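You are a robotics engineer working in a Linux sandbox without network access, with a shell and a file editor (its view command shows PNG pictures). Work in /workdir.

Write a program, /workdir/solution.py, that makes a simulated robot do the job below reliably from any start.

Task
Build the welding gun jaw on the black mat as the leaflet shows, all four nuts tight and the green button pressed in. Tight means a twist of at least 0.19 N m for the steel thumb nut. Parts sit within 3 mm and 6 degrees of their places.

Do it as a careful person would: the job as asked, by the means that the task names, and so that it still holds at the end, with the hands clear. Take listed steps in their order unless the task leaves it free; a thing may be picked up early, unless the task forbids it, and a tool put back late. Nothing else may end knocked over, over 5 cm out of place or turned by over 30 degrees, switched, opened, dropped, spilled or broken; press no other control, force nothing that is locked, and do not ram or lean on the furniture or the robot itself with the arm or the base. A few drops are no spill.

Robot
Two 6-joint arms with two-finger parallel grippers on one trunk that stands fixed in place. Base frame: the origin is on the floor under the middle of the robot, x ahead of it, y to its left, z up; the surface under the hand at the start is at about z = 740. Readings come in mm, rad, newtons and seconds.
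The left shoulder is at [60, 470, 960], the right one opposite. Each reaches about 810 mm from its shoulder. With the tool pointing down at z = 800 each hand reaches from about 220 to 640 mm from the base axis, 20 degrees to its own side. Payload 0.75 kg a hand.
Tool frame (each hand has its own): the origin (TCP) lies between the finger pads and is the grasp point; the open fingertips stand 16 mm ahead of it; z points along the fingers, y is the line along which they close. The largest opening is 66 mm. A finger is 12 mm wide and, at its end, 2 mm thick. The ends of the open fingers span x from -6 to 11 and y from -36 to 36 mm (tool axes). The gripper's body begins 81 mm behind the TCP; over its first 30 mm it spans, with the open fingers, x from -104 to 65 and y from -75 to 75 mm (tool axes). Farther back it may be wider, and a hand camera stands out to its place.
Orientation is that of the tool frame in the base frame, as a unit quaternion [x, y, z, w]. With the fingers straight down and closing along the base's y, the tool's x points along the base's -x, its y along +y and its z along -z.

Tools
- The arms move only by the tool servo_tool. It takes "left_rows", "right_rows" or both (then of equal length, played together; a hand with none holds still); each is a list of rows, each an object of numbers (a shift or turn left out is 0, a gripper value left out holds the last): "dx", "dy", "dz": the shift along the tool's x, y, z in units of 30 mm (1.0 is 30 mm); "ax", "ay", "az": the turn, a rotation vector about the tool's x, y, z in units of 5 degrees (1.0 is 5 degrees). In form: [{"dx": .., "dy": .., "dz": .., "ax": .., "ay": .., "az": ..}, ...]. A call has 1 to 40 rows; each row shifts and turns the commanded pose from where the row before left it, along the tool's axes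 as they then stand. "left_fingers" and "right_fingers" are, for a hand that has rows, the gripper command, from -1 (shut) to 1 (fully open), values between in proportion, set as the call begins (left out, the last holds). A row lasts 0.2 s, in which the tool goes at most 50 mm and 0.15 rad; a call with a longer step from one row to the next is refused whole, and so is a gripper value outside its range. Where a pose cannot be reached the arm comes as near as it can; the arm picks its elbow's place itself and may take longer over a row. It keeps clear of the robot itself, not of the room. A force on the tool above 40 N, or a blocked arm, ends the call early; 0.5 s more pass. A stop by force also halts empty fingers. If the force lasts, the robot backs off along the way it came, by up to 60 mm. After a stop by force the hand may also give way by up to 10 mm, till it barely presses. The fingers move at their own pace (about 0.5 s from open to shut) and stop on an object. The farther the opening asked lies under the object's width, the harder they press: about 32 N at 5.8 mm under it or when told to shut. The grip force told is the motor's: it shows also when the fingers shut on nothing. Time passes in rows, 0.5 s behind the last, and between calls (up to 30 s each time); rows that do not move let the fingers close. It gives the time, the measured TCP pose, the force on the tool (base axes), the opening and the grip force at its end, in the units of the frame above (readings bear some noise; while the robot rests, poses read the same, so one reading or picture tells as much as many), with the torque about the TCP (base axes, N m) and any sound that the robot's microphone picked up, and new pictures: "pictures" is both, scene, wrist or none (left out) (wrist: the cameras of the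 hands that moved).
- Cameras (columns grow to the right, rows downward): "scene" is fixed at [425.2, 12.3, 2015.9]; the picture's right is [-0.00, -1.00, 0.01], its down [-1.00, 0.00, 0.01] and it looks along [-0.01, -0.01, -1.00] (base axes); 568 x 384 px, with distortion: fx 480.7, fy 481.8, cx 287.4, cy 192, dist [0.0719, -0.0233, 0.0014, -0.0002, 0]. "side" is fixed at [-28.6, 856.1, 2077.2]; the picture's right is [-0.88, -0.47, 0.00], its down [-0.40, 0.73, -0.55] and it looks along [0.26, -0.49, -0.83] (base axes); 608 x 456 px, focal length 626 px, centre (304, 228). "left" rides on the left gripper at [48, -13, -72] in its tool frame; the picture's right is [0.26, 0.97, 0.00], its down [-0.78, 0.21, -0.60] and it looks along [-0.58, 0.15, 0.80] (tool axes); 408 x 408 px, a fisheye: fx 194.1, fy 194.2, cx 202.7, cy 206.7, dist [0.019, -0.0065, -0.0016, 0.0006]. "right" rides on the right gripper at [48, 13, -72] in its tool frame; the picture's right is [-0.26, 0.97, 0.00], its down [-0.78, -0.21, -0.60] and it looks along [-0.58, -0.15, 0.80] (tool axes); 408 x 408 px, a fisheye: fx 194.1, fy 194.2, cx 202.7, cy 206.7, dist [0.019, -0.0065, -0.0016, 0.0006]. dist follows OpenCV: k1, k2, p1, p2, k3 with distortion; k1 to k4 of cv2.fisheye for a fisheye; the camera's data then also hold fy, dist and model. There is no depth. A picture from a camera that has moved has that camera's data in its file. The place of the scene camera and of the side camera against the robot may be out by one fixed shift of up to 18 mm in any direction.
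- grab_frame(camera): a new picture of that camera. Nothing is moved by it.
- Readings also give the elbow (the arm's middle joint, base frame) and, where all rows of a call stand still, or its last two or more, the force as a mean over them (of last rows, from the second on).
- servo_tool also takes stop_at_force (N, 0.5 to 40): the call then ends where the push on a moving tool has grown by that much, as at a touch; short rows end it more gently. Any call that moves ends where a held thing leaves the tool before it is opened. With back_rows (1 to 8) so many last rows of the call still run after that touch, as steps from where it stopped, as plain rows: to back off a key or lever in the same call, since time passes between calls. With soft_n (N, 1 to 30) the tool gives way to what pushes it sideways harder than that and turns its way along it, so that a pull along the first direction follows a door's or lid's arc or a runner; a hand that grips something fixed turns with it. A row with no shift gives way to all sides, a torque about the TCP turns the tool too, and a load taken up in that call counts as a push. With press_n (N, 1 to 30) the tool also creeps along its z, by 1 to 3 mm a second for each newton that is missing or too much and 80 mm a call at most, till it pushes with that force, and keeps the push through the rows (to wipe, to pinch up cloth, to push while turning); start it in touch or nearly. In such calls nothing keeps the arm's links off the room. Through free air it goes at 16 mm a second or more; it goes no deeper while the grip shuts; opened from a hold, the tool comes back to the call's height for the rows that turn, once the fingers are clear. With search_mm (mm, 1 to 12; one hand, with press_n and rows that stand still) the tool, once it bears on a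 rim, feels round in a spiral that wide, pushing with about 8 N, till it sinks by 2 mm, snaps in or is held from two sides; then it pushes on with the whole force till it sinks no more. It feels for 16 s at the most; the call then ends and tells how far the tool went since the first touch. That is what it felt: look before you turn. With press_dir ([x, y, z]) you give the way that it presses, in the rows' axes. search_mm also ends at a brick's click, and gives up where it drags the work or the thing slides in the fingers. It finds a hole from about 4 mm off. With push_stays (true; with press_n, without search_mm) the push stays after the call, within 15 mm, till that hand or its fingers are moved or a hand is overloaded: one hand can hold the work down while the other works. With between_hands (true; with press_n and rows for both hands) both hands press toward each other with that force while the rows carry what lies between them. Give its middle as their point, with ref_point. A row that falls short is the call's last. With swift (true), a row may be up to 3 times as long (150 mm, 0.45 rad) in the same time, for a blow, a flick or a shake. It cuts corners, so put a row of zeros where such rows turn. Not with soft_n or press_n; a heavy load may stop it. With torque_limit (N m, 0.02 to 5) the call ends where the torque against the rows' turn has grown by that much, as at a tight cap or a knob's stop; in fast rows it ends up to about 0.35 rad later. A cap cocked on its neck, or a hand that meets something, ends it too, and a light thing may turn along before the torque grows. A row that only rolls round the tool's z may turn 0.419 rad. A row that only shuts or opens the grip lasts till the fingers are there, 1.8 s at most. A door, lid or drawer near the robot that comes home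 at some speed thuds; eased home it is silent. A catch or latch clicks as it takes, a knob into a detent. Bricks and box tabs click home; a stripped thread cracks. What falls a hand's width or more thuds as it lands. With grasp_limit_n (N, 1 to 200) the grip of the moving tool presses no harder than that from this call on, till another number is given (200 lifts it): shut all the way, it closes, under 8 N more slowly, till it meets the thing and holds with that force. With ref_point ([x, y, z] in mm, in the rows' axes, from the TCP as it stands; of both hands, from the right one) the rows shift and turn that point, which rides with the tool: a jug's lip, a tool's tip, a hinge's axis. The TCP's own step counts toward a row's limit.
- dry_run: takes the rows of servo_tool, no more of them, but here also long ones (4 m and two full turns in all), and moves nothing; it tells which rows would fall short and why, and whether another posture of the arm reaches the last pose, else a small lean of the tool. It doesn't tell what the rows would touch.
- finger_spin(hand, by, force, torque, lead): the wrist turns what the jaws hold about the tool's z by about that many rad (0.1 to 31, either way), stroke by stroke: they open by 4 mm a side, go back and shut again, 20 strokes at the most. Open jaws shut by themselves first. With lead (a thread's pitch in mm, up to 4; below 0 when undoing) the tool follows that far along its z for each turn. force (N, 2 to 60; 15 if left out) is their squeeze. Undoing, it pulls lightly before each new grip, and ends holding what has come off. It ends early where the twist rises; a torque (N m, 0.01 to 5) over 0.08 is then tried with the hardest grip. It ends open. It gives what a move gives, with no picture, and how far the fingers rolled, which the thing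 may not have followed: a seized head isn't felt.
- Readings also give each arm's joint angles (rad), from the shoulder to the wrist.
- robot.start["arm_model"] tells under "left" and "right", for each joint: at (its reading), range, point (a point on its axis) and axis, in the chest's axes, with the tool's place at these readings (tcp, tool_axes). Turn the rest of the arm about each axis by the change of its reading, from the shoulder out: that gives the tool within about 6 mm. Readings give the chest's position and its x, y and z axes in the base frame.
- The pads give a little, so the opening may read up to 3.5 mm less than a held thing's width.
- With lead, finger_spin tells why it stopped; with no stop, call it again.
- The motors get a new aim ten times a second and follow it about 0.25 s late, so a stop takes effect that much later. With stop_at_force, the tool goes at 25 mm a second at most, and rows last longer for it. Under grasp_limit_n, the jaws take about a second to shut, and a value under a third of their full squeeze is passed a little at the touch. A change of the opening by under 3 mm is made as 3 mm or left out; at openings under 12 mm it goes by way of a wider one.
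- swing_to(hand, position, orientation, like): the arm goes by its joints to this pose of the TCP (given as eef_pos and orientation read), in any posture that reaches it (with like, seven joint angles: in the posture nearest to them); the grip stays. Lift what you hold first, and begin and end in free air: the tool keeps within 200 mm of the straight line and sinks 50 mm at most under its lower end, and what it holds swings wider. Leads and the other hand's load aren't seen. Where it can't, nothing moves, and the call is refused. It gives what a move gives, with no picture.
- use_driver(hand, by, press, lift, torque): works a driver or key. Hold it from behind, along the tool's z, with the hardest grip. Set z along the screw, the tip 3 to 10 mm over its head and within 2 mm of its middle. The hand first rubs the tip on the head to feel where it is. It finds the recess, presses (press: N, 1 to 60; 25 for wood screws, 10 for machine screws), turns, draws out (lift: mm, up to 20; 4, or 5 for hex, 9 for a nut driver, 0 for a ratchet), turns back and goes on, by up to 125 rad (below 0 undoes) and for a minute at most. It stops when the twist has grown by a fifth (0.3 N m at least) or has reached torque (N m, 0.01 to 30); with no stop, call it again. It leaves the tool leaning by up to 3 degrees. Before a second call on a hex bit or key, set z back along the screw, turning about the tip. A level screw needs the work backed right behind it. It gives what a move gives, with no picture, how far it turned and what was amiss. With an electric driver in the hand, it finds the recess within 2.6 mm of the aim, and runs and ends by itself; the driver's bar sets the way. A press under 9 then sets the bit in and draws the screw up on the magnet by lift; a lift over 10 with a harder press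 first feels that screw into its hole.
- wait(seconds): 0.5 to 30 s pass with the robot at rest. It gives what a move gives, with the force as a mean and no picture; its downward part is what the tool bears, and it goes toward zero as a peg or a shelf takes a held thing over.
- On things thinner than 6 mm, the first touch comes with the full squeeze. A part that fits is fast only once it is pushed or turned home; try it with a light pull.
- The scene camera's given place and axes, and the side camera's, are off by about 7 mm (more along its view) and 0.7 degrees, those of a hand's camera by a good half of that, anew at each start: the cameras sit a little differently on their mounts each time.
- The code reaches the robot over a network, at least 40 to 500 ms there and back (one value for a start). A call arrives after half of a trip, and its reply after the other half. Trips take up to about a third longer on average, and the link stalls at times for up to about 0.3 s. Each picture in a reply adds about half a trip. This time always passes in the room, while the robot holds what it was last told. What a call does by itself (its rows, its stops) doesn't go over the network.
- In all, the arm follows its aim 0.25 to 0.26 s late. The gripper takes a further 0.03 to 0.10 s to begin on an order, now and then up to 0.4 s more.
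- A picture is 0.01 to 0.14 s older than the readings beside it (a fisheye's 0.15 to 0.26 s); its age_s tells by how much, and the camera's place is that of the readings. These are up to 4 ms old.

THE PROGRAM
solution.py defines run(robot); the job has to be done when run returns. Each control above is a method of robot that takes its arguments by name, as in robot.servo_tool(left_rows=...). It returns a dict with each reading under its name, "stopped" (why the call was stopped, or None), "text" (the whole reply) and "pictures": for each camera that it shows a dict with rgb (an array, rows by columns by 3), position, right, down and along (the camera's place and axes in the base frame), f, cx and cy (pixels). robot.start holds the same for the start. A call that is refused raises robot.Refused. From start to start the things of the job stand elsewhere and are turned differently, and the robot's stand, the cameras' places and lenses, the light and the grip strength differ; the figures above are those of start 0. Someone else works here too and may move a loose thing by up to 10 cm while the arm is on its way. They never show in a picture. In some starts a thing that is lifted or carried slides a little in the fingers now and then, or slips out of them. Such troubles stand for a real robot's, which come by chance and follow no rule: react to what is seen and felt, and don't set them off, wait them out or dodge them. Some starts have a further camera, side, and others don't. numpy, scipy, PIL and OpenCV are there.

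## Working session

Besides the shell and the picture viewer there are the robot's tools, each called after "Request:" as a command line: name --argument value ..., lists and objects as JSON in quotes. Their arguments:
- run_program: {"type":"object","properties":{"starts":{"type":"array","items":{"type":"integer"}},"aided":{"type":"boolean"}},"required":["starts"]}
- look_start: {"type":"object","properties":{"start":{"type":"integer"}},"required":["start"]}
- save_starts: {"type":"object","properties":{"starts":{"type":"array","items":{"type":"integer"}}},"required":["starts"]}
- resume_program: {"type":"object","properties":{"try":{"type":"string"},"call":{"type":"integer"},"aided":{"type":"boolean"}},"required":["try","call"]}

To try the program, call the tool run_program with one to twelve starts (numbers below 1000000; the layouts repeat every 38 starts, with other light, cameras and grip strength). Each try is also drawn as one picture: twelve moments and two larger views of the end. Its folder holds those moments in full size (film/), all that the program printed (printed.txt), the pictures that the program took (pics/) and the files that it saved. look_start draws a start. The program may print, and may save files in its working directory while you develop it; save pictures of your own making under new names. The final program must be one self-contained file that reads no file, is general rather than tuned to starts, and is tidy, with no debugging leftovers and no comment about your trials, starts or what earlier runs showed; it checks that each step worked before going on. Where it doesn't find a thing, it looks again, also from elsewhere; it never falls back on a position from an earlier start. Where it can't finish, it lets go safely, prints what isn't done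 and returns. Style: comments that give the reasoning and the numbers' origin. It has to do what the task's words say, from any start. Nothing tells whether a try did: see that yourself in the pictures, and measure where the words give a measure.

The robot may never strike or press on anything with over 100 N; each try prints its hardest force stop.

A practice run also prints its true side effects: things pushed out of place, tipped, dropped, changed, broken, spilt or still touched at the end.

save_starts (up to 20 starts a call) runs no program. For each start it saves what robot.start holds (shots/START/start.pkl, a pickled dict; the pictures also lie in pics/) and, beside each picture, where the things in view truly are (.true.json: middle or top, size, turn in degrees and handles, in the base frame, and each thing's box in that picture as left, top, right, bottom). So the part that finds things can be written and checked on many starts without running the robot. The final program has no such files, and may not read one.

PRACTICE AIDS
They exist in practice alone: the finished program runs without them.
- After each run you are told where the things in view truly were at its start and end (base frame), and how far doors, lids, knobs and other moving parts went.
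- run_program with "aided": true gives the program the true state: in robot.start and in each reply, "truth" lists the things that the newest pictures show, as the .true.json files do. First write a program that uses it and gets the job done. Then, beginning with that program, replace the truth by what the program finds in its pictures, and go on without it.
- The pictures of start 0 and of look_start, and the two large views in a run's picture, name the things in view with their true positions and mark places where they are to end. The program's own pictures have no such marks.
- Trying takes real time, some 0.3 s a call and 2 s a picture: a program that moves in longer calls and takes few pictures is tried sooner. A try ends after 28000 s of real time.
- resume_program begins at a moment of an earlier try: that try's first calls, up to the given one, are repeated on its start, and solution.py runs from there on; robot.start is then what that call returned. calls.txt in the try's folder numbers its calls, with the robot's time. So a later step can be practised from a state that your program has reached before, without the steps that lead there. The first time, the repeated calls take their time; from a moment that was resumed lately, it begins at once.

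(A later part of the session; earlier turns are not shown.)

```bash
cd /workdir; cat src/e_arm.py; cat dv.py x4.py half.py; cat tr.sh lg.sh
```

```text
# ----------------------------------------------------------------------------------------------
# The arms. Link lengths and ranges are those of robot.start["arm_model"].
# ----------------------------------------------------------------------------------------------
ELBOW = np.array([59.55, 0, 300])
UPPER_ARM, KINK, FOREARM, HAND = norm(ELBOW), np.arctan2(ELBOW[0], ELBOW[2]), 300.0, 199.8
# A little inside the ranges, and away from a straight elbow or wrist, where rows fall short.
LOWEST = np.array([-170, -95, 11.2 + 19, -120, 14, -168]) * DEG
HIGHEST = np.array([170, 66, 165, 120, 121, 168]) * DEG
OPEN = 66.0
DOWN = np.diag([-1.0, 1, -1])
HEAVY = 11.4  # N m on the shoulder, by Tool.loads; from about 12.2 on its motor can hold the arm out, but not raise it


class Trouble(Exception):
    """A step has not worked; whoever catches this looks again."""


def quaternion_to_matrix(q):
    q = unit(q) * np.sign(q[3] or 1)
    return rot(unit(q[:3]) * 2 * np.arctan2(norm(q[:3]), q[3]))


def matrix_to_quaternion(R):
    v = rotvec(R)
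    return [*(unit(v) * np.sin(norm(v) / 2)), np.cos(norm(v) / 2)]


class Tool(Frame):
    """Where a tool truly is, given its joint readings.

    The readings miss the truth by six joint offsets, four joints' sag under gravity and a shifted,
    tilted shoulder mount. What these leave (about 1 mm) is this frame's own error, which holds
    nearby and fades as the arm moves on.
    """
    LOCAL = spread(0.9, 0.22)

    class Errors:
        def __init__(self, belief):
            self.values = np.zeros(16)
            belief.add(self, np.diag(np.r_[np.array([1.8, 1.8, 1.8, 2.5, 2, 2, 0.5, 0.5, 0.5, 0.5]) * DEG, 3, 3, 3, [0.4 * DEG] * 3] ** 2))

        def absorb(self, step):
            self.values += step

    def __init__(self, belief, shoulder, q):
        super().__init__(belief, None, self.LOCAL)
        self.shoulder, self.q, self.rest, self.errors = shoulder, q, np.zeros(6), self.Errors(belief)
        self.payload = 0.0  # kg between the fingers
        self.absorb(np.zeros(6))

    def chain(self, q):
        """The pose that joint angles q give a flawless arm, and each joint's place and axis."""
        waist = rot(Z * q[0])
        upper = waist @ rot(Y * q[1])
        lower = upper @ rot(Y * q[2])
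        rolled = lower @ rot(Z * q[3])
        R = rolled @ rot(Y * q[4]) @ rot(Z * q[5])
        elbow = self.shoulder + upper @ ELBOW
        wrist = elbow + FOREARM * lower[:, 2]
        return (pose(wrist + HAND * R[:, 2], R), np.array([self.shoulder, self.shoulder, elbow, wrist, wrist, wrist]),
                np.array([Z, waist[:, 1], upper[:, 1], lower[:, 2], rolled[:, 1], R[:, 2]]))

    def solve(self, T):
        """The flawless arm's joint angles for one or many poses, elbow up (straight if out of reach)."""
        x, y, z = np.moveaxis(T[..., :3, 3] - HAND * T[..., :3, 2] - self.shoulder, -1, 0)
        bend = np.arccos(np.clip((x * x + y * y + z * z - UPPER_ARM ** 2 - FOREARM ** 2) / (2 * UPPER_ARM * FOREARM), -1, 1))
        waist = np.arctan2(y, x)
        pitch = np.arctan2(np.hypot(x, y), z) - np.arctan2(FOREARM * np.sin(bend), UPPER_ARM + FOREARM * np.cos(bend)) + bend
        side = np.stack([-np.sin(waist), np.cos(waist), 0 * waist], -1)
        ahead = np.stack([np.cos(waist) * np.sin(pitch), np.sin(waist) * np.sin(pitch), np.cos(pitch)], -1)
        M = np.stack([np.cross(side, ahead), side, ahead], -2) @ T[..., :3, :3]
        return np.stack([waist, pitch - bend - KINK, bend + KINK, np.arctan2(M[..., 1, 2], M[..., 0, 2]),
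                         np.arccos(np.clip(M[..., 2, 2], -1, 1)), np.arctan2(M[..., 2, 1], -M[..., 2, 0])], -1)

    def loads(self, q, links=1.0):
        """Gravity's torque (N m) on each joint, from the payload and about 0.8, 0.8 and 1 kg in the three links."""
        T, places, axes = self.chain(q)
        centres = np.array([(places[1] + places[2]) / 2, (places[2] + places[3]) / 2, (places[3] + T[:3, 3]) / 2, T[:3, 3]])
        masses = np.c_[links * np.array([[0, 0, 0], [0.8, 0.8, 1], [0, 0.8, 1], [0, 0, 1], [0, 0, 1], [0, 0, 0]]), np.full(6, self.payload)]
        moments = masses @ centres - masses.sum(1, keepdims=True) * places
        return 9.8e-3 * (moments[:, 0] * axes[:, 1] - moments[:, 1] * axes[:, 0])

    def strain(self, T, payload):
        """The shoulder's entry of loads() at one or many poses."""
        waist, pitch = np.moveaxis(self.solve(T)[..., :2], -1, 0)
        tip, along = (v[..., 0] * np.cos(waist) + v[..., 1] * np.sin(waist) for v in (T[..., :3, 3] - self.shoulder, T[..., :3, 2]))
        return 9.8e-3 * (0.8 * UPPER_ARM * np.sin(pitch + KINK) + 0.9 * (tip - HAND * along) + (0.5 + payload) * tip)

    def bent(self, q):
        return self.errors.values[:6] + np.r_[0, self.errors.values[6:10], 0] * self.loads(q)

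    def mount(self):
        return nudged(pose(self.shoulder), self.errors.values[10:]) @ pose(-self.shoulder)

    def truly(self, q):
        return nudged(self.mount() @ self.chain(q + self.bent(q))[0], self.rest)

    def readings_for(self, T):
        """The joint readings at which the tool is truly at T."""
        q = self.solve(inverse(self.mount()) @ nudged(T, -self.rest))
        return q - self.bent(q)

    def slack(self, T):
        """How far (rad) the joints stay inside their working ranges at one or many poses; below 0 is out of reach."""
        q = self.solve(inverse(self.mount()) @ T)
        read = q - self.bent(self.q)
        return np.minimum(np.minimum(read - LOWEST, HIGHEST - read).min(-1), q[..., 2] - LOWEST[2])

    def absorb(self, step):
        self.rest = self.rest + step
        self.known = None

    @property
    def T(self):
        if self.known is None:
            self.known = self.truly(self.q)
        return self.known

    def slopes(self):
        J = super().slopes()
        T, places, axes = self.chain(self.q + self.bent(self.q))
        joints = np.c_[np.cross(axes, T[:3, 3] - places), axes].T
        J[:, self.errors.slot] = np.c_[joints, (joints * self.loads(self.q))[:, 1:5], carry(T[:3, 3] - self.shoulder)]
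        return J

    def moved_to(self, q):
        way = norm(q - self.q)
        if way > 1e-4:
            stays = np.exp(-way / (30 * DEG))
            J = np.zeros((6, len(self.belief.P)))
            J[:, self.slot] = stays * np.eye(6)
            self.belief.replace(self, J)
            # The second term is the encoders' step of 0.088 degrees.
            self.loosen((1 - stays ** 2) * self.LOCAL + spread(0.2, 0.04))
            self.q, self.rest, self.known = q, stays * self.rest, None


class Arm:
    """Moves one hand to true poses, allowing for the joints' friction."""

    def __init__(self, robot, belief, side):
        self.robot, self.side = robot, side
        self.sign = 1 if side == "left" else -1
        start = robot.start
        self.tool = Tool(belief, np.array([60.0, 470 * self.sign, 960]), self.angles(start))
        told = pose(start[side + "_eef_pos"], quaternion_to_matrix(start[side + "_orientation"]))
        self.lens_box = inverse(told) @ View(start["pictures"][side]).told
        self.camera = Frame(belief, self.lens_box, spread((3.2, 2.5, 3.8), 0.35), self.tool)
        self.wood, self.calibrated = None, False  # the bench's colour in this camera; whether its mount is known
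        self.aim = None  # the commanded pose, while it is known
        self.learned, self.droop = np.zeros((2, 6)), np.zeros(6)
        self.lean = np.zeros(6)  # which way each joint was last drawn
        self.held, self.held_width, self.source = None, 0.0, None  # the part in the fingers, its width, and where it lay
        self.tried = []  # the tool's poses in earlier attempts at the present step
        self.read(start)

    def angles(self, reply):
        q = np.array(reply[self.side + "_joint angles"])[[0, 1, 3, 4, 5, 6]]
        return q * [-self.sign, 1, 1, -self.sign, 1, -self.sign]

    def read(self, reply):
        self.reply = reply
        self.tool.moved_to(self.angles(reply))
        self.width = reply[self.side + "_width"]
        self.force = np.array(reply.get(self.side + "_mean force") or reply[self.side + "_force"])
        if reply.get("stopped"):
            self.aim = None
        return reply

    @property
    def T(self):
        return self.tool.T

    @property
    def q(self):
        return self.tool.q

    def radial(self, place):
        """The level direction from the shoulder to a place."""
        return unit((place - self.tool.shoulder) * (1, 1, 0))

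    def within_reach(self, T):
        """T, drawn towards the shoulder as far as the elbow needs it."""
        for _ in range(150):
            if self.tool.solve(inverse(self.tool.mount()) @ T)[2] > LOWEST[2]:
                break
            T = shifted(T, -1.2 * self.radial(T[:3, 3] - HAND * T[:3, 2]))
        return T

    def barred(self, T, points):
        """How much higher each of the gripper's points at T would have to be for the robot to let it go there.

        It keeps its hands off its own platform by the joints' readings, however far off those are. The bounds are dry_run's.
        """
        if points[:, 0].min() > 240:
            return -np.inf
        read = apply(self.tool.chain(self.tool.readings_for(T))[0] @ inverse(T), points)
        return np.where(read[:, 0] < 183, 838 - read[:, 2], -np.inf)

    def by_wrist(self, T, point):
        """The small motion (up or down, and a turn about point) after which T needs only the wrist's joints to move.

        They have far less friction than the shoulder and the elbow.
        """
        present, wanted = (U[:3, 3] - HAND * U[:3, 2] - point for U in (self.T, T))
        rise = (present[2] - np.sqrt(wanted @ wanted - present[:2] @ present[:2])) * Z
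        return pose(point + rise, turn_onto(wanted, present - rise)) @ pose(-point)

    def pieces(self, opening):
        """The gripper's shapes with their poses in the tool frame."""
        return [(FINGERS[s], pose((0, s * opening / 2, 0))) for s in (1, -1)] + [(BODY, np.eye(4)), (LENS_BOX, self.lens_box)]

    def play(self, q):
        """Reading minus command of each joint while its angle rises (row 0) or falls (row 1).

        Friction holds a joint anywhere between the two, and grows with the load that it lifts.
        """
        load = self.tool.loads(q)
        rising = [-0.12, 0.22, -0.1, -0.13, -0.12, -0.2]
        falling = [0.18, 0.55 + 0.24 * load[1], 0.8, 0.13, 0.25, 0.2]
        # The motors allow for the links' weight, but not for the payload's.
        yielding = self.tool.loads(q, 0) * (0, 0.2, 0.4, 0.6, 0.6, 0)
        return (np.array([rising, falling]) + yielding) * DEG + self.learned + self.droop

    def command_for(self, q, before):
        """The commanded joint angles that draw the joints from before to q.

        A joint that hardly has to move keeps its side of the play, since crossing it jolts the arm.
        """
        rising, falling = self.play(q)
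        self.lean = np.clip(self.lean + (q - before) / (0.05 * DEG), -1, 1)
        return q - (rising + falling) / 2 - self.lean * (rising - falling) / 2

    def learn(self, q, before):
        """After a free move from before towards q: mends the play of the joints that have moved, or should have."""
        miss = np.clip(self.q - q, -0.8 * DEG, 0.8 * DEG) * (abs(self.lean) == 1) * (np.maximum(abs(self.q - before), abs(q - before)) > 0.15 * DEG)
        self.learned[(self.lean < 0).astype(int), range(6)] += 0.2 * miss
        self.droop += 0.3 * miss

    def rows(self, q, before, pace):
        """Rows that draw the joints from before to q, at most pace mm or pace / 300 rad each."""
        if q[1] < before[1] and self.tool.loads(q)[1] > HEAVY - 0.8:  # the shoulder has little left to speed up with
            pace = min(pace, 15)
        step, rows = gap(self.aim, self.tool.chain(self.command_for(q, before))[0]), []
        count = int(max(norm(step[:3]) / pace, norm(step[3:]) / min(pace / 300, 0.14))) + 1
        for _ in range(count):
            R = self.aim[:3, :3]
            rows.append(dict(zip(("dx", "dy", "dz", "ax", "ay", "az"), map(float, np.r_[step[:3] / 30 @ R, step[3:] / (5 * DEG) @ R] / count))))
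            self.aim = nudged(self.aim, step / count)
        return rows

    @property
    def emptied(self):
        """Whether what the fingers held has got out of them."""
        return self.held is not None and self.width < self.held_width - 3.5

    def order(self, control, **arguments):
        try:
            return self.read(control(**arguments))
        except self.robot.Refused as refusal:
            self.aim = None
            raise Trouble(f"the {self.side} arm refused: {refusal}")

    def servo(self, rows, opening=None, **options):
        if opening is not None:
            options[self.side + "_fingers"] = float(np.clip(2 * opening / OPEN - 1, -1, 1))
        return self.order(self.robot.servo_tool, **{self.side + "_rows": rows}, **options)

    def push(self, force):
        """Presses straight down for two seconds, which leaves the command unknown."""
        self.aim = None
        return self.servo([{}] * 10, press_n=force, press_dir=list(map(float, -self.T[2, :3])))

    def swing(self, q):
        """Goes to joint readings q by an absolute order, which also makes the command known again."""
        q = self.command_for(q, self.q)
        aim = self.tool.chain(q)[0]
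        like = np.insert(q * [-self.sign, 1, 1, -self.sign, 1, -self.sign], 2, 0)
        self.aim = aim
        self.order(self.robot.swing_to, hand=self.side, position=list(map(float, aim[:3, 3])),
                   orientation=list(map(float, matrix_to_quaternion(aim[:3, :3]))), like=list(map(float, like)))
        if self.aim is None:
            raise Trouble(f"the {self.side} hand was stopped: {self.reply['stopped']}")

    def follow(self, path, pace=45, picture=False, free=True, **options):
        """Follows a path of joint readings; free says that nothing will touch the hand on the way."""
        if self.aim is None:  # after a stop the command is unknown by as much as the joints' play
            self.lean = np.zeros(6)
            try:
                self.swing(self.q)
            except Trouble:  # as right beside the robot's own platform; then the readings have to do
                self.aim = self.tool.chain(self.q)[0]
        start = self.q
        rows = [row for q, before in zip(path, [start] + list(path)) for row in self.rows(q, before, pace)]
        rows += [{}] * (2 if picture else 1)  # a fisheye's picture is up to 0.26 s old
        while rows:
            call, rows = rows[:40], rows[40:]
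            reply = self.servo(call, pictures="wrist" if picture and not rows else "none", **options)
            if reply["stopped"] and "torque_limit" in options and "torque" in reply["stopped"]:
                break
            if reply["stopped"]:
                raise Trouble(f"the {self.side} hand was stopped: {reply['stopped']}")
        if self.emptied:
            raise Trouble(f"the {self.held.kind.name} has slipped out")
        if free and len(path):
            # Friction leaves the tool 5 mm off at most; if it is held back by more, the robot has changed the command.
            if norm(gap(self.tool.truly(path[-1]), self.T)[:3]) < 10:
                self.learn(path[-1], start)
            else:
                self.aim = None
        return reply

    def line(self, *poses, step=20.0):
        """Joint readings along straight ways through these true poses, at most step mm apart."""
        path = []
        for T, U in zip((self.T,) + poses, poses):
            way = gap(T, U)
            count = int(max(norm(way[:3]) / step, norm(way[3:]) / max(step / 200, 0.05))) + 1
            path += [self.tool.readings_for(self.within_reach(nudged(T, way * (k + 1) / count))) for k in range(count)]
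        return path
# dev harness: logs, overlays, checkpoints for resume
import pickle,time,os,re,sys,traceback,glob,copyreg
np.set_printoptions(precision=2,suppress=True,linewidth=170)
KINDS={k.name:k for k in list(globals().values()) if isinstance(k,Kind)}
class Dev:
    calls=0;n=0;B=None;log=None;t=0;t0=time.time();limit=3800;upto=-1
def say(*a):
    if Dev.log is None: Dev.log=open('log.txt','w')
    print(f'[{Dev.calls} {Dev.t:.0f}s]',*a,file=Dev.log,flush=True)
def extra(r): return ' | '.join(l for l in r['text'].split('\n') if not re.match(r'(left|right|chest|time)[_ :]',l))
def d6(v): return np.r_[v[:3],v[3:]/DEG]
class Abort(Exception): pass
class Counted:
    def __init__(s,r): s.r=r;s.start=r.start;s.Refused=r.Refused
    def __getattr__(s,n):
        def f(**k):
            if Dev.t>Dev.limit or Dev.t>1100+110*sum(x.done for x in Dev.B.seats)+150*sum(x.done for x in Dev.B.seats[15:]) or Dev.upto>0 and Dev.B.seats[Dev.upto].done if Dev.B else 0: raise Abort('time')
            if n!='dry_run': Dev.calls+=1
            r=getattr(s.r,n)(**k);Dev.t=r.get('time',Dev.t)
            if extra(r) and not re.match('stops so far: [0-9]+$',extra(r)) or r.get('stopped'): say('   REPLY',n,r.get('stopped'),extra(r)[:400])
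            return r
        return f
class PK(pickle.Pickler):
    def persistent_id(s,o):
        if isinstance(o,Kind) and o.name in KINDS: return('k',o.name)
        if isinstance(o,Shape):
            for k in KINDS.values():
                if k.shape is o: return('s',k.name)
        if isinstance(o,Counted): return('r',0)
        if isinstance(o,type) and globals().get(o.__name__) is o and o.__module__==Kind.__module__: return('c',o.__name__)
        if o is Tool.Errors: return('e',0)
class UP(pickle.Unpickler):
    def persistent_load(s,p):
        return {'k':lambda:KINDS[p[1]],'s':lambda:KINDS[p[1]].shape,'r':lambda:s.robot,'c':lambda:globals()[p[1]],'e':lambda:Tool.Errors}[p[0]]()
def checkpoint(B,tag=''):
    for a in B.arms: a.reply={k:v for k,v in a.reply.items() if k!='pictures'}
    B.scene.answers=None
    PK(open(f'ck_{Dev.calls}_{Dev.t:.1f}.pkl','wb')).dump((B,Dev.calls,[[round(x,3) for x in B.last['%s_joint angles'%h]] for h in('left','right')] if hasattr(B,'last') else None));tag and say('CHECKPOINT',tag)
def restore(robot):
    t=robot.start['time']
    if t<1: return None
    fs=sorted(glob.glob(f'/workdir/runs/*/ck_*_{t:.1f}.pkl'),key=os.path.getmtime)
    if not fs:
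        fs=sorted(glob.glob(f'/workdir/runs/*/ck_*.pkl'),key=lambda f:abs(float(f[:-4].split('_')[-1])-t))[:6]
    best=None
    for f in fs:
        u=UP(open(f,'rb'));u.robot=robot;B,c,_=u.load();e=sum(abs(a.angles(robot.start)-a.q).sum() for a in B.arms)
        if best is None or e<=best[0]: best=(e,B,c,f)
    e,B,Dev.calls,f=best;say('restored',f,e)
    upgrade(B)
    for a in B.arms: a.read(robot.start)
    return B
def overlay(S,v,tag=''):
    im=cv2.resize(v.rgb,None,fx=2,fy=2,interpolation=cv2.INTER_CUBIC)
    for _,t,L in S.sightings(v,S.things,least=1):
        for p in v.pixels(L['points'])[::2]: cv2.circle(im,tuple(np.round(((p+.5)*2-.5)*4).astype(int)),3,(0,255,0) if t is v.arm.held else (255,0,255),-1,cv2.LINE_AA,2)
    cv2.imwrite(f'o{Dev.n:03d}.jpg',im[...,::-1],[cv2.IMWRITE_JPEG_QUALITY,80]);Dev.n+=1
def spy(cls,name,after=None,before=None):
    f=getattr(cls,name)
    def g(self,*a,**k):
        if before: before(self,*a,**k)
        t=time.process_time();r=f(self,*a,**k)
        if after: after(self,r,time.process_time()-t,*a,**k)
        return r
    setattr(cls,name,g)
def _look(s,v,dt,arm,unsure=None):
    m=v.steadied;say(f'   o{Dev.n} {arm.side[0]}',m and f'{m.share():.2f} s{m.surprise():.1f} n{len(m.sightings)}',f'F{arm.force} w{arm.width:.1f} z{arm.T[2,3]:.0f}',f'cpu{dt:.1f}');overlay(s.scene,v)
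spy(Hands,'look',_look)
spy(Finder,'identify',lambda s,r,dt,*a,**k:setattr(s,'answers',r))
spy(Hands,'track',lambda s,r,dt,t,*a,**k:(r<.7) and say(f'   track {t.kind.name} {r:.2f}'))
def _plan(s,r,dt,goals,between=(),grips=None,arms=None,grace=0):
    if not r: return say(f'  plan NONE cpu{dt:.1f}')
    f=lambda e:f"tilt {np.arccos(-e['tool'][2,2])/DEG:.0f} q6 {r['arm'].tool.solve(e['tool'])[5]/DEG:.0f} open {e['opening']:.0f} rise {e['rise']:.1f} {[b.kind.name for b in e['blockers']] or ''}" if e else ''
    say(f"  plan {r['arm'].side} g{grace} cost {r['cost']:.2f} {f(r['start'])} -> {'GOAL' if r['stop'] in goals else 'spot'} {r['stop'].T[:3,3].round()} {f(r['end'])} cpu{dt:.1f}")
spy(Planner,'plan',_plan)
spy(Finder,'confirm',lambda s,r,dt,t:say('  confirm',t.kind.name,r,t.middle.round(),[(k.name.split()[1],round(float(m)),round(float(sh),2),round(np.arccos(T[2,2])/DEG)) for m,sh,k,T in s.answers],f'cpu{dt:.1f}'))
spy(Hands,'take_hold',lambda s,r,dt,a,t:say(f'  hold w{a.width:.1f} mid',apply(t.local,t.shape.middle)))
def _follow(s,r,dt,path,*a,**k):
    if len(path) and s.aim is not None: Dev.moves.append(dict(side=s.side,path=np.array(path),q=s.q,cmd=s.tool.solve(s.aim),lean=s.lean.copy(),f=s.force,free=k.get('free',True),held=s.held and s.held.kind.name,call=Dev.calls,learned=s.learned+s.droop))
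Dev.moves=[]
spy(Arm,'follow',_follow)
spy(Hands,'search',lambda s,r,dt,*a:say('  found',[t.middle.round() for t in s.scene.all(a[0])]),lambda s,k,near=None:say('  SEARCH',k.name,near))
def _take(s,v,dt,arm,pic):
    if Dev.survey is not None: Dev.survey.append((arm.side,dict({k:x for k,x in arm.reply.items() if k!='truth'},pictures={arm.side:pic})))
Dev.survey=None
spy(Scene,'take',_take)
def _surveyed(B,r,dt):
    pickle.dump(dict(start={k:v for k,v in B.arms[0].robot.start.items()},log=Dev.survey),open('survey.pkl','wb'));Dev.survey=None
spy(Builder,'survey',_surveyed,lambda B:setattr(Dev,'survey',[]))
def _cf(s,t):
    Dev.cf+=1
    if Dev.cf<12: s.answers=None;PK(open(f'cf_{Dev.calls}.pkl','wb')).dump((s,t))
Dev.cf=0
spy(Finder,'confirm',None,_cf)
def start(robot):
    robot=Counted(robot);Dev.B=B=restore(robot) or Builder(robot);return B
def run(robot):
    try: main(robot)
    except Exception: say(traceback.format_exc());print(traceback.format_exc()[-200:]);Dev.B and checkpoint(Dev.B,'fail')
    pickle.dump(Dev.moves,open('moves.pkl','wb'))
def truths(B,arm=None,names=None):
    out=[]
    for a in [B.busy or B.arms[0]]:
        for t in a.reply.get('truth') or []:
            if isinstance(t,dict) and norm((np.array(t['centre'])-B.base.middle)[:2])<170 and t not in out: out.append(t)
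    for t in out:
        if names is None or names in t['name']: say('    TRUE',t['name'],apply(inverse(B.base.T),t['centre']).round(1),'yaw',t['yaw'],'tilt',t['tilt'],'foot/top',np.array(t['foot_top_z'])-742.3)

def upgrade(B):
    B.__dict__.setdefault('misses',{});[(a.__dict__.setdefault('tried',[]),a.__dict__.setdefault('source',None)) for a in B.arms]
    for a in B.arms: a.tool.__dict__.setdefault('payload',0.);a.__dict__.setdefault('held_width',a.width);a.__dict__.setdefault('calibrated',True)
    B.scene.__dict__.setdefault('vacant',[]);B.scene.__dict__.setdefault('phantoms',[]);[t.__dict__.setdefault('missed',0) for t in B.scene.things];B.scene.__dict__.setdefault('ghosts',[]);[t.__dict__.setdefault('doubtful',False) for t in B.scene.things];B.__dict__.setdefault('lost',[]);B.__dict__.setdefault('found_at',flat_pose(125,50,2.6,np.pi));B.__dict__.setdefault('upset',False)
    for old,new in zip(B.seats,leaflet_steps()):
        keep=dict(thing=old.thing,done=getattr(old,'done',old.thing is not None),place=getattr(old,'place',old.T),twist=getattr(old,'twist',0));old.__dict__.clear();old.__dict__.update(new.__dict__);old.__dict__.update(keep)
    B.seats[7].on=B.seats[6];B.seats[8].on=B.seats[5]
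def _check(s,r,dt,seat):
    t=seat.thing;say('  RESULT',apply(t.local,t.shape.middle)-apply(seat.place,t.shape.middle),'z',t.local[2,3].round(1),'tilt',(np.arccos(min(1,abs(t.local[2,2])))/DEG).round(1),'base',s.base.T[:2,3],round(heading(s.base.T)/DEG,1))
    truths(s,names=seat.kind.name.split()[-1] if seat.kind not in(STRAIGHT,HOOKED) else seat.kind.name.split()[0])
spy(Builder,'check',_check)
def _tr(self,*a): say('  TROUBLE',*a);Exception.__init__(self,*a)
Trouble.__init__=_tr
def _work(s,seat):
    if Dev.seat is not seat or seat.thing and seat.home: checkpoint(s);say('SEAT',s.seats.index(seat),seat.kind.name,f'wall {time.time()-Dev.t0:.0f} cpu {time.process_time():.0f}')
    Dev.seat=seat
Dev.seat=None
spy(Builder,'work_at',None,_work)
spy(Builder,'slide',lambda s,r,dt,h,g,w:say('  slide',r,d6(gap(s.base.T,s.scene.one(MAT).T@g))),lambda s,h,g,w:(checkpoint(s),say('SLIDE',d6(gap(s.base.T,s.scene.one(MAT).T@g)))))
spy(Builder,'workplace',lambda s,r,dt,h:say('  workplace',d6(gap(s.base.T,r)),f'cpu{dt:.1f}'))
spy(Builder,'make_room',lambda s,r,dt:say('  make_room',r,f'cpu{dt:.1f}'))
spy(Builder,'survey',lambda B,r,dt:say([(t.kind.name.split()[-1],t.middle.round().astype(int).tolist()) for t in B.scene.things],'LACK',[k.name for k in B.scene.lacking(MOVABLE)]))
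spy(Fitting,'look',lambda s,r,dt,*a:say(f'     gate {s.gate} h {s.height:.1f} miss',d6(s.miss)[[0,1,3,4,5]]))
spy(Fitting,'wobble',None,lambda s,h:say('     wobble'))
def allnuts(B,arm):
    out={}
    for t in arm.reply.get('truth') or []:
        if 'nut' in t['name'] and t['centre'][2]>780:
            p=apply(inverse(B.base.T),t['centre']);out[min(STUDS,key=lambda k:norm(p[:2]-STUDS[k]))]=(int(t['yaw']),int(t['foot_top_z'][0]))
        if 'handle' in t['name']: out['top']=(int(t['yaw']),t['tilt'],t['foot_top_z'])
    return dict(sorted(out.items())) or ''
spy(Hands,'lift',None,lambda s,a,h:a.held and a.tool.payload and say(f'  lift strain {a.tool.strain(a.T,a.tool.payload):.1f} loads {a.tool.loads(a.q)[1]:.1f} at',a.T[:3,3].round()))
spy(Screwing,'longest_stroke',lambda s,r,dt,g:r and say('  stroke',r[0].side,'lean',round(np.arcsin(r[1][0,2])/DEG),'arc',round((r[2][0]-r[2][-1])/DEG),f'cpu{dt:.1f}'))
spy(Screwing,'take_up',lambda s,r,dt,t,w:say(f'   foot {s.foot-s.seat.home:.1f} miss',gap(s.tool(t,s.foot),s.arm.T)[:3].round(1),'base',s.base.T[:2,3].round(1),round(heading(s.base.T)/DEG,1)))
_tw=Screwing.twists
def _twists(s,turns,steps):
    out=[]
    try:
        for t in _tw(s,turns,steps): out.append(round(float(t),2));yield t
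    finally: say(f'   made {(turns[0]-s.turn)/DEG:.0f} M{out} F{s.arm.force} w{s.arm.width}')
Screwing.twists=_twists
spy(Builder,'find_work',lambda s,r,dt:say('  WORK at',s.base.T[:2,3].round(1),round(heading(s.base.T)/DEG,1),f'cpu{dt:.1f}'))
spy(Hands,'bring',lambda s,r,dt,a,st:r or say('  BRING failed'))
spy(Screwing,'tighten',lambda s,r,dt:say(f'  TIGHT {r:.2f} foot {s.foot-s.seat.home:.1f}'))
spy(Screwing,'look',lambda s,r,dt:allnuts(s.builder,s.arm) and say('    TRUE',allnuts(s.builder,s.arm)))
def main(robot):
    B=start(robot);t=time.process_time()
    try: B.build()
    except Trouble as e: B.upset=True;say('GAVE UP',e);print('gave up',e);checkpoint(B,'fail')
    B.lost=[];B.leave();say('DONE',B.undone(),'cpu',time.process_time()-t);print('end',round(Dev.t),B.undone()[:3],[round(s.twist,2) for s in B.seats[15:19]])
Dev.upto=14
#!/bin/bash
# troubles per run
for d in runs/$1_start${2:-*}; do echo "== $d"; awk '/ SEAT /{s=$4; w=$0} /TROUBLE/{m=$0; sub(/.*TROUBLE /,"",m); sub(/stopped in row [0-9]+ \((left|right) hand\): /,"",m); sub(/; the commanded.*/,"",m); sub(/hand was stopped: /,"",m); printf "%s%s s%s %s | ", $1,"]",s,m} END{print ""}' $d/log.txt | cut -c1-${3:-900}; done
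#!/bin/bash
# lg.sh run [tail] [all]
f=$( [ -d runs/$1 ] && echo runs/$1 || ls -d runs/$1*|head -1)/log.txt
if [ -z "$3" ]; then grep -v '^\[[0-9]* [0-9]*s\]    o' $f | grep -v '^    \|~~~' | cut -c1-190 | tail -${2:-60}; else cut -c1-190 $f | tail -$2; fi
```

```bash
cd /workdir; sed -n '/SEAT 6/,$p' runs/043_start33/log.txt | cut -c1-220 | head -150
```

```text
[148 512s] SEAT 6 hooked arm wall 452 cpu 84
[151 526s]    o95 l 0.80 s1.4 n5 F[ 0.8  -0.47  2.52] w65.9 z850 cpu0.1
[152 532s]    o96 l 0.82 s0.9 n5 F[-1.52  2.56  0.49] w65.9 z851 cpu0.0
[152 532s]   plan NONE cpu0.1
[152 532s]   plan left g0 cost 2.49 tilt 8 q6 -145 open 48 rise 0.0  -> spot [280. -33. 740.] tilt 8 q6 28 open 48 rise 0.0  cpu0.1
[153 535s]    o97 l 0.94 s0.6 n1 F[ 0.18 -0.81  2.32] w47.9 z795 cpu0.0
[154 536s]    o98 l 0.71 s2.6 n2 F[ 1.4 -0.8  2.2] w47.9 z770 cpu0.0
[155 538s]   TROUBLE the hand does not get at the hooked arm
[159 543s]    o99 l 0.84 s1.9 n3 F[-0.3   0.67 -3.56] w55.8 z804 cpu0.0
[160 549s]    o100 l 0.91 s0.7 n5 F[-4.15  6.02 -0.66] w65.9 z872 cpu0.0
[161 552s]    o101 l 0.92 s1.2 n4 F[-1.6   1.84 -0.68] w65.9 z872 cpu0.0
[161 552s]   WORK at [366.3  87.2] -89.9 cpu0.3
[162 558s]    o102 l 0.78 s1.3 n5 F[ 3.38 -3.08 -1.74] w65.9 z847 cpu0.0
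[163 564s]    o103 l 0.83 s1.5 n5 F[-2.6   3.19  0.08] w65.9 z852 cpu0.0
[163 564s]   plan NONE cpu0.1
[163 564s]   plan left g0 cost 2.49 tilt 0 q6 46 open 48 rise 0.0  -> spot [270.  43. 740.] tilt 0 q6 25 open 48 rise 0.0  cpu0.1
[164 571s]    o104 l 0.90 s1.0 n2 F[ 0.58 -1.18  2.39] w47.9 z793 cpu0.0
[165 573s]    o105 l 0.80 s2.7 n3 F[ 0.5 -0.7  1.7] w47.9 z767 cpu0.0
[166 574s]   TROUBLE the hand does not get at the hooked arm
[170 580s]    o106 l 0.89 s1.2 n4 F[-0.4   0.52 -3.93] w55.8 z803 cpu0.0
[171 585s]    o107 l 0.91 s1.2 n4 F[-5.36  5.93 -0.62] w65.9 z870 cpu0.0
[172 589s]    o108 l 0.90 s1.0 n5 F[-0.12  0.51 -2.22] w65.9 z873 cpu0.0
[172 589s]   WORK at [366.2  87.2] -89.9 cpu0.3
[173 594s]    o109 l 0.81 s1.6 n4 F[ 2.97 -3.6  -1.34] w65.9 z847 cpu0.0
[174 601s]    o110 l 0.80 s0.9 n5 F[ 3.08 -3.12 -1.78] w65.9 z847 cpu0.0
[174 601s]   plan NONE cpu0.1
[174 601s]   plan left g0 cost 3.04 tilt 0 q6 -133 open 48 rise 0.0  -> spot [280. -33. 740.] tilt 0 q6 24 open 48 rise 0.0  cpu0.2
[175 608s]    o111 l 0.96 s0.2 n1 F[ 0.51 -0.13  2.2 ] w47.9 z793 cpu0.0
[176 609s]    o112 l 0.75 s3.2 n2 F[ 1.4 -1.1  2.8] w47.9 z768 cpu0.0
[177 611s]   TROUBLE the hand does not get at the hooked arm
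[181 616s]    o113 l 0.85 s1.2 n3 F[-0.39  0.53 -3.76] w55.8 z804 cpu0.0
[182 622s]    o114 l 0.90 s1.1 n5 F[-4.94  6.56 -0.48] w65.9 z873 cpu0.0
[183 626s]    o115 l 0.93 s0.6 n4 F[ 3.87 -4.52 -1.6 ] w65.9 z874 cpu0.0
[183 626s]   WORK at [366.2  87.2] -89.9 cpu0.3
[184 632s]    o116 l 0.79 s0.8 n5 F[ 3.25 -3.28 -1.66] w65.9 z847 cpu0.1
[185 638s]    o117 l 0.80 s1.1 n5 F[-2.14  3.49  0.53] w65.9 z850 cpu0.0
[185 638s]   plan NONE cpu0.1
[185 638s]   plan left g0 cost 3.09 tilt 0 q6 46 open 48 rise 0.0  -> spot [270.  43. 740.] tilt 0 q6 25 open 48 rise 0.0  cpu0.2
[186 645s]    o118 l 0.87 s1.1 n2 F[ 0.72 -1.11  2.39] w47.9 z794 cpu0.0
[187 646s]    o119 l 0.84 s1.7 n3 F[ 0.9 -1.6  2.5] w47.9 z767 cpu0.0
[188 648s]   TROUBLE the hand does not get at the hooked arm
[192 653s]    o120 l 0.90 s0.9 n4 F[-0.65  0.45 -3.56] w55.8 z803 cpu0.0
[193 659s]    o121 l 0.92 s0.6 n4 F[-5.04  5.98 -0.57] w65.9 z872 cpu0.0
[194 663s]    o122 l 0.90 s1.1 n5 F[ 3.05 -4.03 -1.15] w65.9 z873 cpu0.0
[194 663s]   WORK at [366.2  87.2] -89.9 cpu0.3
[195 668s]    o123 l 0.80 s1.2 n5 F[ 2.95 -3.76 -1.61] w65.9 z848 cpu0.0
[196 674s]    o124 l 0.79 s0.9 n5 F[ 3.38 -3.61 -1.7 ] w65.9 z847 cpu0.0
[196 674s]   plan NONE cpu0.1
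[196 674s]   plan left g0 cost 3.64 tilt 8 q6 -145 open 48 rise 0.0  -> spot [280. -33. 740.] tilt 8 q6 28 open 48 rise 0.0  cpu0.3
[197 682s]    o125 l 0.93 s0.5 n1 F[-1.93  3.19  1.95] w47.9 z795 cpu0.0
[198 684s]    o126 l 0.76 s2.3 n2 F[ 0.5 -1.8  2.7] w47.9 z770 cpu0.0
[199 685s]   TROUBLE the hand does not get at the hooked arm
[203 690s]    o127 l 0.83 s1.2 n3 F[-0.18  0.77 -3.45] w55.8 z807 cpu0.0
[204 696s]    o128 l 0.90 s1.2 n5 F[-4.37  6.49 -0.53] w65.9 z872 cpu0.0
[205 700s]    o129 l 0.93 s0.7 n4 F[ 0.13 -0.52 -2.41] w65.9 z874 cpu0.0
[205 700s]   WORK at [366.4  87.4] -90.0 cpu0.3
[206 706s]    o130 l 0.77 s1.0 n5 F[ 3.02 -3.56 -1.58] w65.9 z848 cpu0.0
[207 712s]    o131 l 0.82 s1.5 n5 F[-2.16  3.35  0.35] w65.9 z850 cpu0.0
[207 712s]   plan NONE cpu0.1
[207 712s]   plan left g0 cost 3.68 tilt 8 q6 35 open 48 rise 0.0  -> spot [280. -33. 740.] tilt 8 q6 -151 open 48 rise 0.0  cpu0.3
[208 718s]    o132 l 0.82 s1.0 n2 F[ 0.42 -0.94  2.38] w47.9 z793 cpu0.0
[209 720s]    o133 l 0.82 s3.0 n3 F[-1.6  1.7  2.4] w47.9 z769 cpu0.0
[211 722s]   hold w31.7 mid [-11.55  22.    18.96]
[211 722s]   lift strain 6.4 loads 6.4 at [249. 258. 769.]
[212 725s]    o134 l 0.90 s1.4 n2 F[-0.29  0.53 -7.73] w31.7 z809 cpu0.0
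[212 725s]   plan left g4 cost 1.13  -> GOAL [280. -33. 740.] tilt 7 q6 -152 open 49 rise 0.0  cpu0.0
[214 739s]    o135 l 0.87 s1.0 n7 F[ 0.58 -1.11 -1.78] w31.7 z826 cpu0.1
[218 747s]    o136 l 0.85 s1.0 n6 F[-2.5   7.74 -0.08] w65.9 z854 cpu0.0
[219 754s]    o137 l 0.87 s0.7 n6 F[ 2.91 -6.24 -0.97] w65.9 z853 cpu0.0
[219 754s]   plan right g0 cost 1.23 tilt 8 q6 -23 open 48 rise 0.0  -> GOAL [416. -32. 757.] tilt 7 q6 134 open 48 rise 0.0  cpu0.0
[222 769s]    o138 r 0.84 s1.1 n8 F[0.61 1.21 1.9 ] w47.5 z795 cpu0.1
[223 771s]    o139 r 0.75 s1.0 n6 F[-0.66 -3.3   6.18] w47.9 z759 cpu0.0
[225 774s]   hold w31.7 mid [-9.98 21.99  9.3 ]
[225 774s]   lift strain 11.4 loads 11.3 at [279.  -7. 759.]
[226 776s]    o140 r 0.82 s1.1 n8 F[ 1.12  3.94 -6.39] w31.7 z798 cpu0.1
[226 776s]   plan right g4 cost 1.18  -> GOAL [416. -33. 757.] tilt 7 q6 133 open 49 rise 0.0  cpu0.0
[229 795s]    o141 r 0.84 s1.0 n5 F[ 0.47  0.86 -1.76] w31.7 z851 cpu0.0
[230 796s]    o142 r 0.84 s0.7 n5 F[ 0.57  0.83 -1.85] w31.7 z836 cpu0.0
[230 796s]      gate 38.0 h 74.4 miss [-1.12 -0.05 -0.29  0.32 -0.2 ]
[231 798s]    o143 r 0.84 s0.8 n5 F[ 1.16  1.03 -1.67] w31.7 z830 cpu0.0
[231 798s]      gate 38.0 h 67.8 miss [-1.03 -0.89  0.08  0.27  0.07]
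[232 800s]    o144 r 0.82 s1.3 n5 F[ 0.19  0.51 -1.8 ] w31.7 z802 cpu0.1
[232 800s]      gate 38.0 h 40.1 miss [ 1.18  0.89  0.14 -0.13  0.22]
[233 803s]    o145 r 0.80 s1.5 n6 F[-0.84 -2.92 -1.52] w31.7 z793 cpu0.1
[233 803s]      gate 38.0 h 30.8 miss [ 0.85 -0.32 -0.31 -0.34 -0.67]
[234 805s]    o146 r 0.74 s1.7 n8 F[ 0.68  0.25 -1.43] w31.7 z776 cpu0.1
[234 805s]      gate 38.0 h 13.9 miss [-0.82  0.46 -0.03 -0.19 -0.16]
[236 808s]    o147 r 0.83 s1.3 n9 F[ 0.38  0.48 -2.87] w48.6 z799 cpu0.1
[236 808s]   RESULT [-0.44 -0.23 -0.6 ] z 15.4 tilt 5.7 base [365.72  87.41] -89.7
[236 808s]     TRUE hooked copper arm [159.7  66.6  21. ] yaw -90.0 tilt 6 foot/top [-1.3 44.7]
[236 808s] SEAT 7 white washer wall 630 cpu 94
[239 820s]    o148 l 0.81 s0.9 n1 F[-5.25  1.01  0.94] w65.9 z824 cpu0.0
[240 824s]    o149 l 0.79 s0.8 n1 F[ 1.58 -0.17 -3.12] w65.9 z827 cpu0.0
[240 824s]   confirm white washer True [568. 330. 769.] [('washer', 200, 0.57, 24), ('washer', 190, 0.86, 0), ('washer', 94, 0.34, 64)] cpu1.0
[240 824s]   plan left g0 cost 1.35 tilt 15 q6 -0 open 64 rise 0.0  -> GOAL [416. -32. 777.] tilt 15 q6 25 open 64 rise 1.7  cpu0.1
[241 828s]    o150 l 0.81 s1.3 n1 F[ 6.28 -1.89 -1.97] w65.9 z809 cpu0.0
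[242 830s]    o151 l 0.81 s0.8 n2 F[ 0.92 -0.19  3.71] w65.9 z778 cpu0.0
[244 833s]   hold w45.7 mid [ 4.72 -0.01 12.04]
[245 835s]    o152 l 0.77 s0.9 n1 F[-0.33 -0.02 -3.41] w45.7 z813 cpu0.0
[245 835s]   plan left g4 cost 1.24  -> GOAL [416. -32. 777.] tilt 15 q6 7 open 63 rise 0.0  cpu0.0
[246 842s]    o153 l 0.88 s1.5 n7 F[ 0.54 -0.51  1.46] w45.7 z832 cpu0.0
[247 843s]    o154 l 0.89 s2.8 n6 F[-0.04  0.29  1.41] w45.7 z821 cpu0.0
[247 843s]      gate 38.0 h 63.0 miss [-1.79 -0.51 -0.37  0.44  0.09]
[248 845s]    o155 l 0.84 s1.0 n7 F[ 1.64 -2.53  1.9 ] w45.7 z795 cpu0.1
[248 845s]      gate 38.0 h 36.8 miss [-0.71  0.48 -0.07 -0.17  0.1 ]
[249 847s]    o156 l 0.84 s1.9 n7 F[-3.78  5.73  2.33] w45.7 z793 cpu0.0
[249 847s]      gate 38.0 h 34.2 miss [ 0.93  1.09  0.06 -0.81  0.07]
[250 848s]    o157 l 0.84 s1.7 n7 F[-1.56  2.11  3.82] w45.7 z792 cpu0.1
[250 848s]      gate 38.0 h 33.9 miss [ 1.32  1.26  0.09 -0.82  0.17]
[250 848s]      wobble
[251 853s]    o158 l 0.79 s1.6 n7 F[-2.33  3.31  0.42] w45.7 z792 cpu0.1
[251 853s]      gate 38.0 h 33.9 miss [-1.25 -0.16  0.07 -0.62 -0.03]
[252 854s]    o159 l 0.81 s1.2 n7 F[-5.97  7.7   1.58] w45.7 z793 cpu0.0
[252 854s]      gate 38.0 h 34.7 miss [ 0.12  0.6  -0.07 -0.78  0.05]
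[252 854s]      wobble
[253 859s]    o160 l 0.86 s1.4 n7 F[-5.02  7.3   1.31] w45.7 z793 cpu0.1
[253 859s]      gate 38.0 h 34.3 miss [ 1.08  1.35 -0.01 -0.83  0.34]
[255 863s]    o161 l 0.88 s0.9 n7 F[ 0.24 -0.16 -2.83] w62.6 z818 cpu0.0
[255 863s]   RESULT [-0.11  0.22 -0.43] z 33.0 tilt 5.3 base [366.63  87.76] -89.9
[255 863s]     TRUE white thrust washer [121.9  45.1  37.1] yaw -137.0 tilt 6 foot/top [31.7 43.7]
[255 863s]     TRUE white thrust washer [120.8  45.2  11.1] yaw -155.0 tilt 0 foot/top [ 8.7 14.7]
[255 863s] SEAT 8 brown strip wall 685 cpu 97
[258 876s]    o162 r 0.84 s1.6 n7 F[ 2.96  2.16 -0.49] w65.9 z856 cpu0.0
[259 882s]    o163 r 0.80 s0.3 n3 F[-1.92 -3.02  0.31] w65.9 z857 cpu0.0
[259 882s]   plan right g0 cost 1.30 tilt 8 q6 -37 open 46 rise 0.0  -> GOAL [367.  40. 783.] tilt 7 q6 146 open 46 rise 0.9  cpu0.1
[260 888s]    o164 r 0.79 s0.7 n6 F[0.6  0.84 2.11] w45.7 z794 cpu0.0
[261 890s]    o165 r 0.83 s0.9 n4 F[1.2  0.75 2.11] w45.7 z770 cpu0.0
[263 892s]   hold w28.8 mid [ 3.38 -0.   15.03]
[264 894s]    o166 r 0.82 s1.0 n5 F[-0.63 -0.05 -3.8 ] w28.8 z804 cpu0.0
[264 894s]   plan right g4 cost 1.16  -> GOAL [367.  40. 783.] tilt 8 q6 146 open 46 rise 0.0  cpu0.0
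[266 908s]    o167 r 0.91 s0.8 n5 F[-4.56 -7.87 -0.29] w28.8 z858 cpu0.0
[267 910s]    o168 r 0.90 s1.8 n4 F[0.15 0.38 1.12] w28.8 z832 cpu0.0
[267 910s]      gate 38.0 h 71.3 miss [ 0.97  0.42 -0.29  0.11 -0.13]
[268 911s]    o169 r 0.91 s2.4 n5 F[-0.08 -0.33  1.35] w28.8 z826 cpu0.0
[268 911s]      gate 38.0 h 65.5 miss [ 1.37 -0.67 -0.2  -0.17 -0.02]
[269 913s]    o170 r 0.86 s1.7 n4 F[0.82 0.84 1.56] w28.8 z802 cpu0.0
[269 913s]      gate 38.0 h 41.5 miss [-0.71 -0.51 -0.34 -0.11  0.07]
[270 915s]    o171 r 0.77 s1.2 n4 F[ 1.6   1.34 10.92] w28.8 z793 cpu0.0
[270 915s]      gate 38.0 h 33.0 miss [-1.5  -0.29 -0.04  0.17  0.18]
[272 920s]    o172 r 0.85 s1.7 n6 F[-0.28 -0.55 -2.69] w45.7 z819 cpu0.0
[272 920s]   RESULT [-0.58  0.27 -1.05] z 38.5 tilt 6.5 base [366.9   87.71] -90.0
[272 920s]     TRUE brown insulating strip [49.7 -5.9 41.1] yaw 90.0 tilt 6 foot/top [32.7 51.7]
[272 920s]     TRUE brown insulating strip [47.7 -5.9 11.1] yaw 90.0 tilt 0 foot/top [ 8.7 14.7]
[272 920s] SEAT 9 air cylinder wall 723 cpu 98
[273 926s]    o173 r 0.93 s0.7 n2 F[ 3.35  2.44 -1.27] w65.9 z854 cpu0.0
[274 930s]    o174 r 0.89 s0.9 n4 F[ 4.14  1.87 -1.22] w65.9 z853 cpu0.0
[274 930s]   plan right g0 cost 1.98 tilt 22 q6 61 open 41 rise 0.0  -> GOAL [467.  93. 751.] tilt 22 q6 129 open 32 rise 0.0  cpu0.1
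[275 939s]    o175 r 1.00 s1.0 n2 F[-2.76 -0.39  1.59] w40.7 z803 cpu0.0
[276 941s]    o176 r 0.74 s1.1 n2 F[-3.15 -0.05  2.04] w40.7 z763 cpu0.0
[277 943s]   hold w25.6 mid [ 2.84 -0.01 10.58]
```

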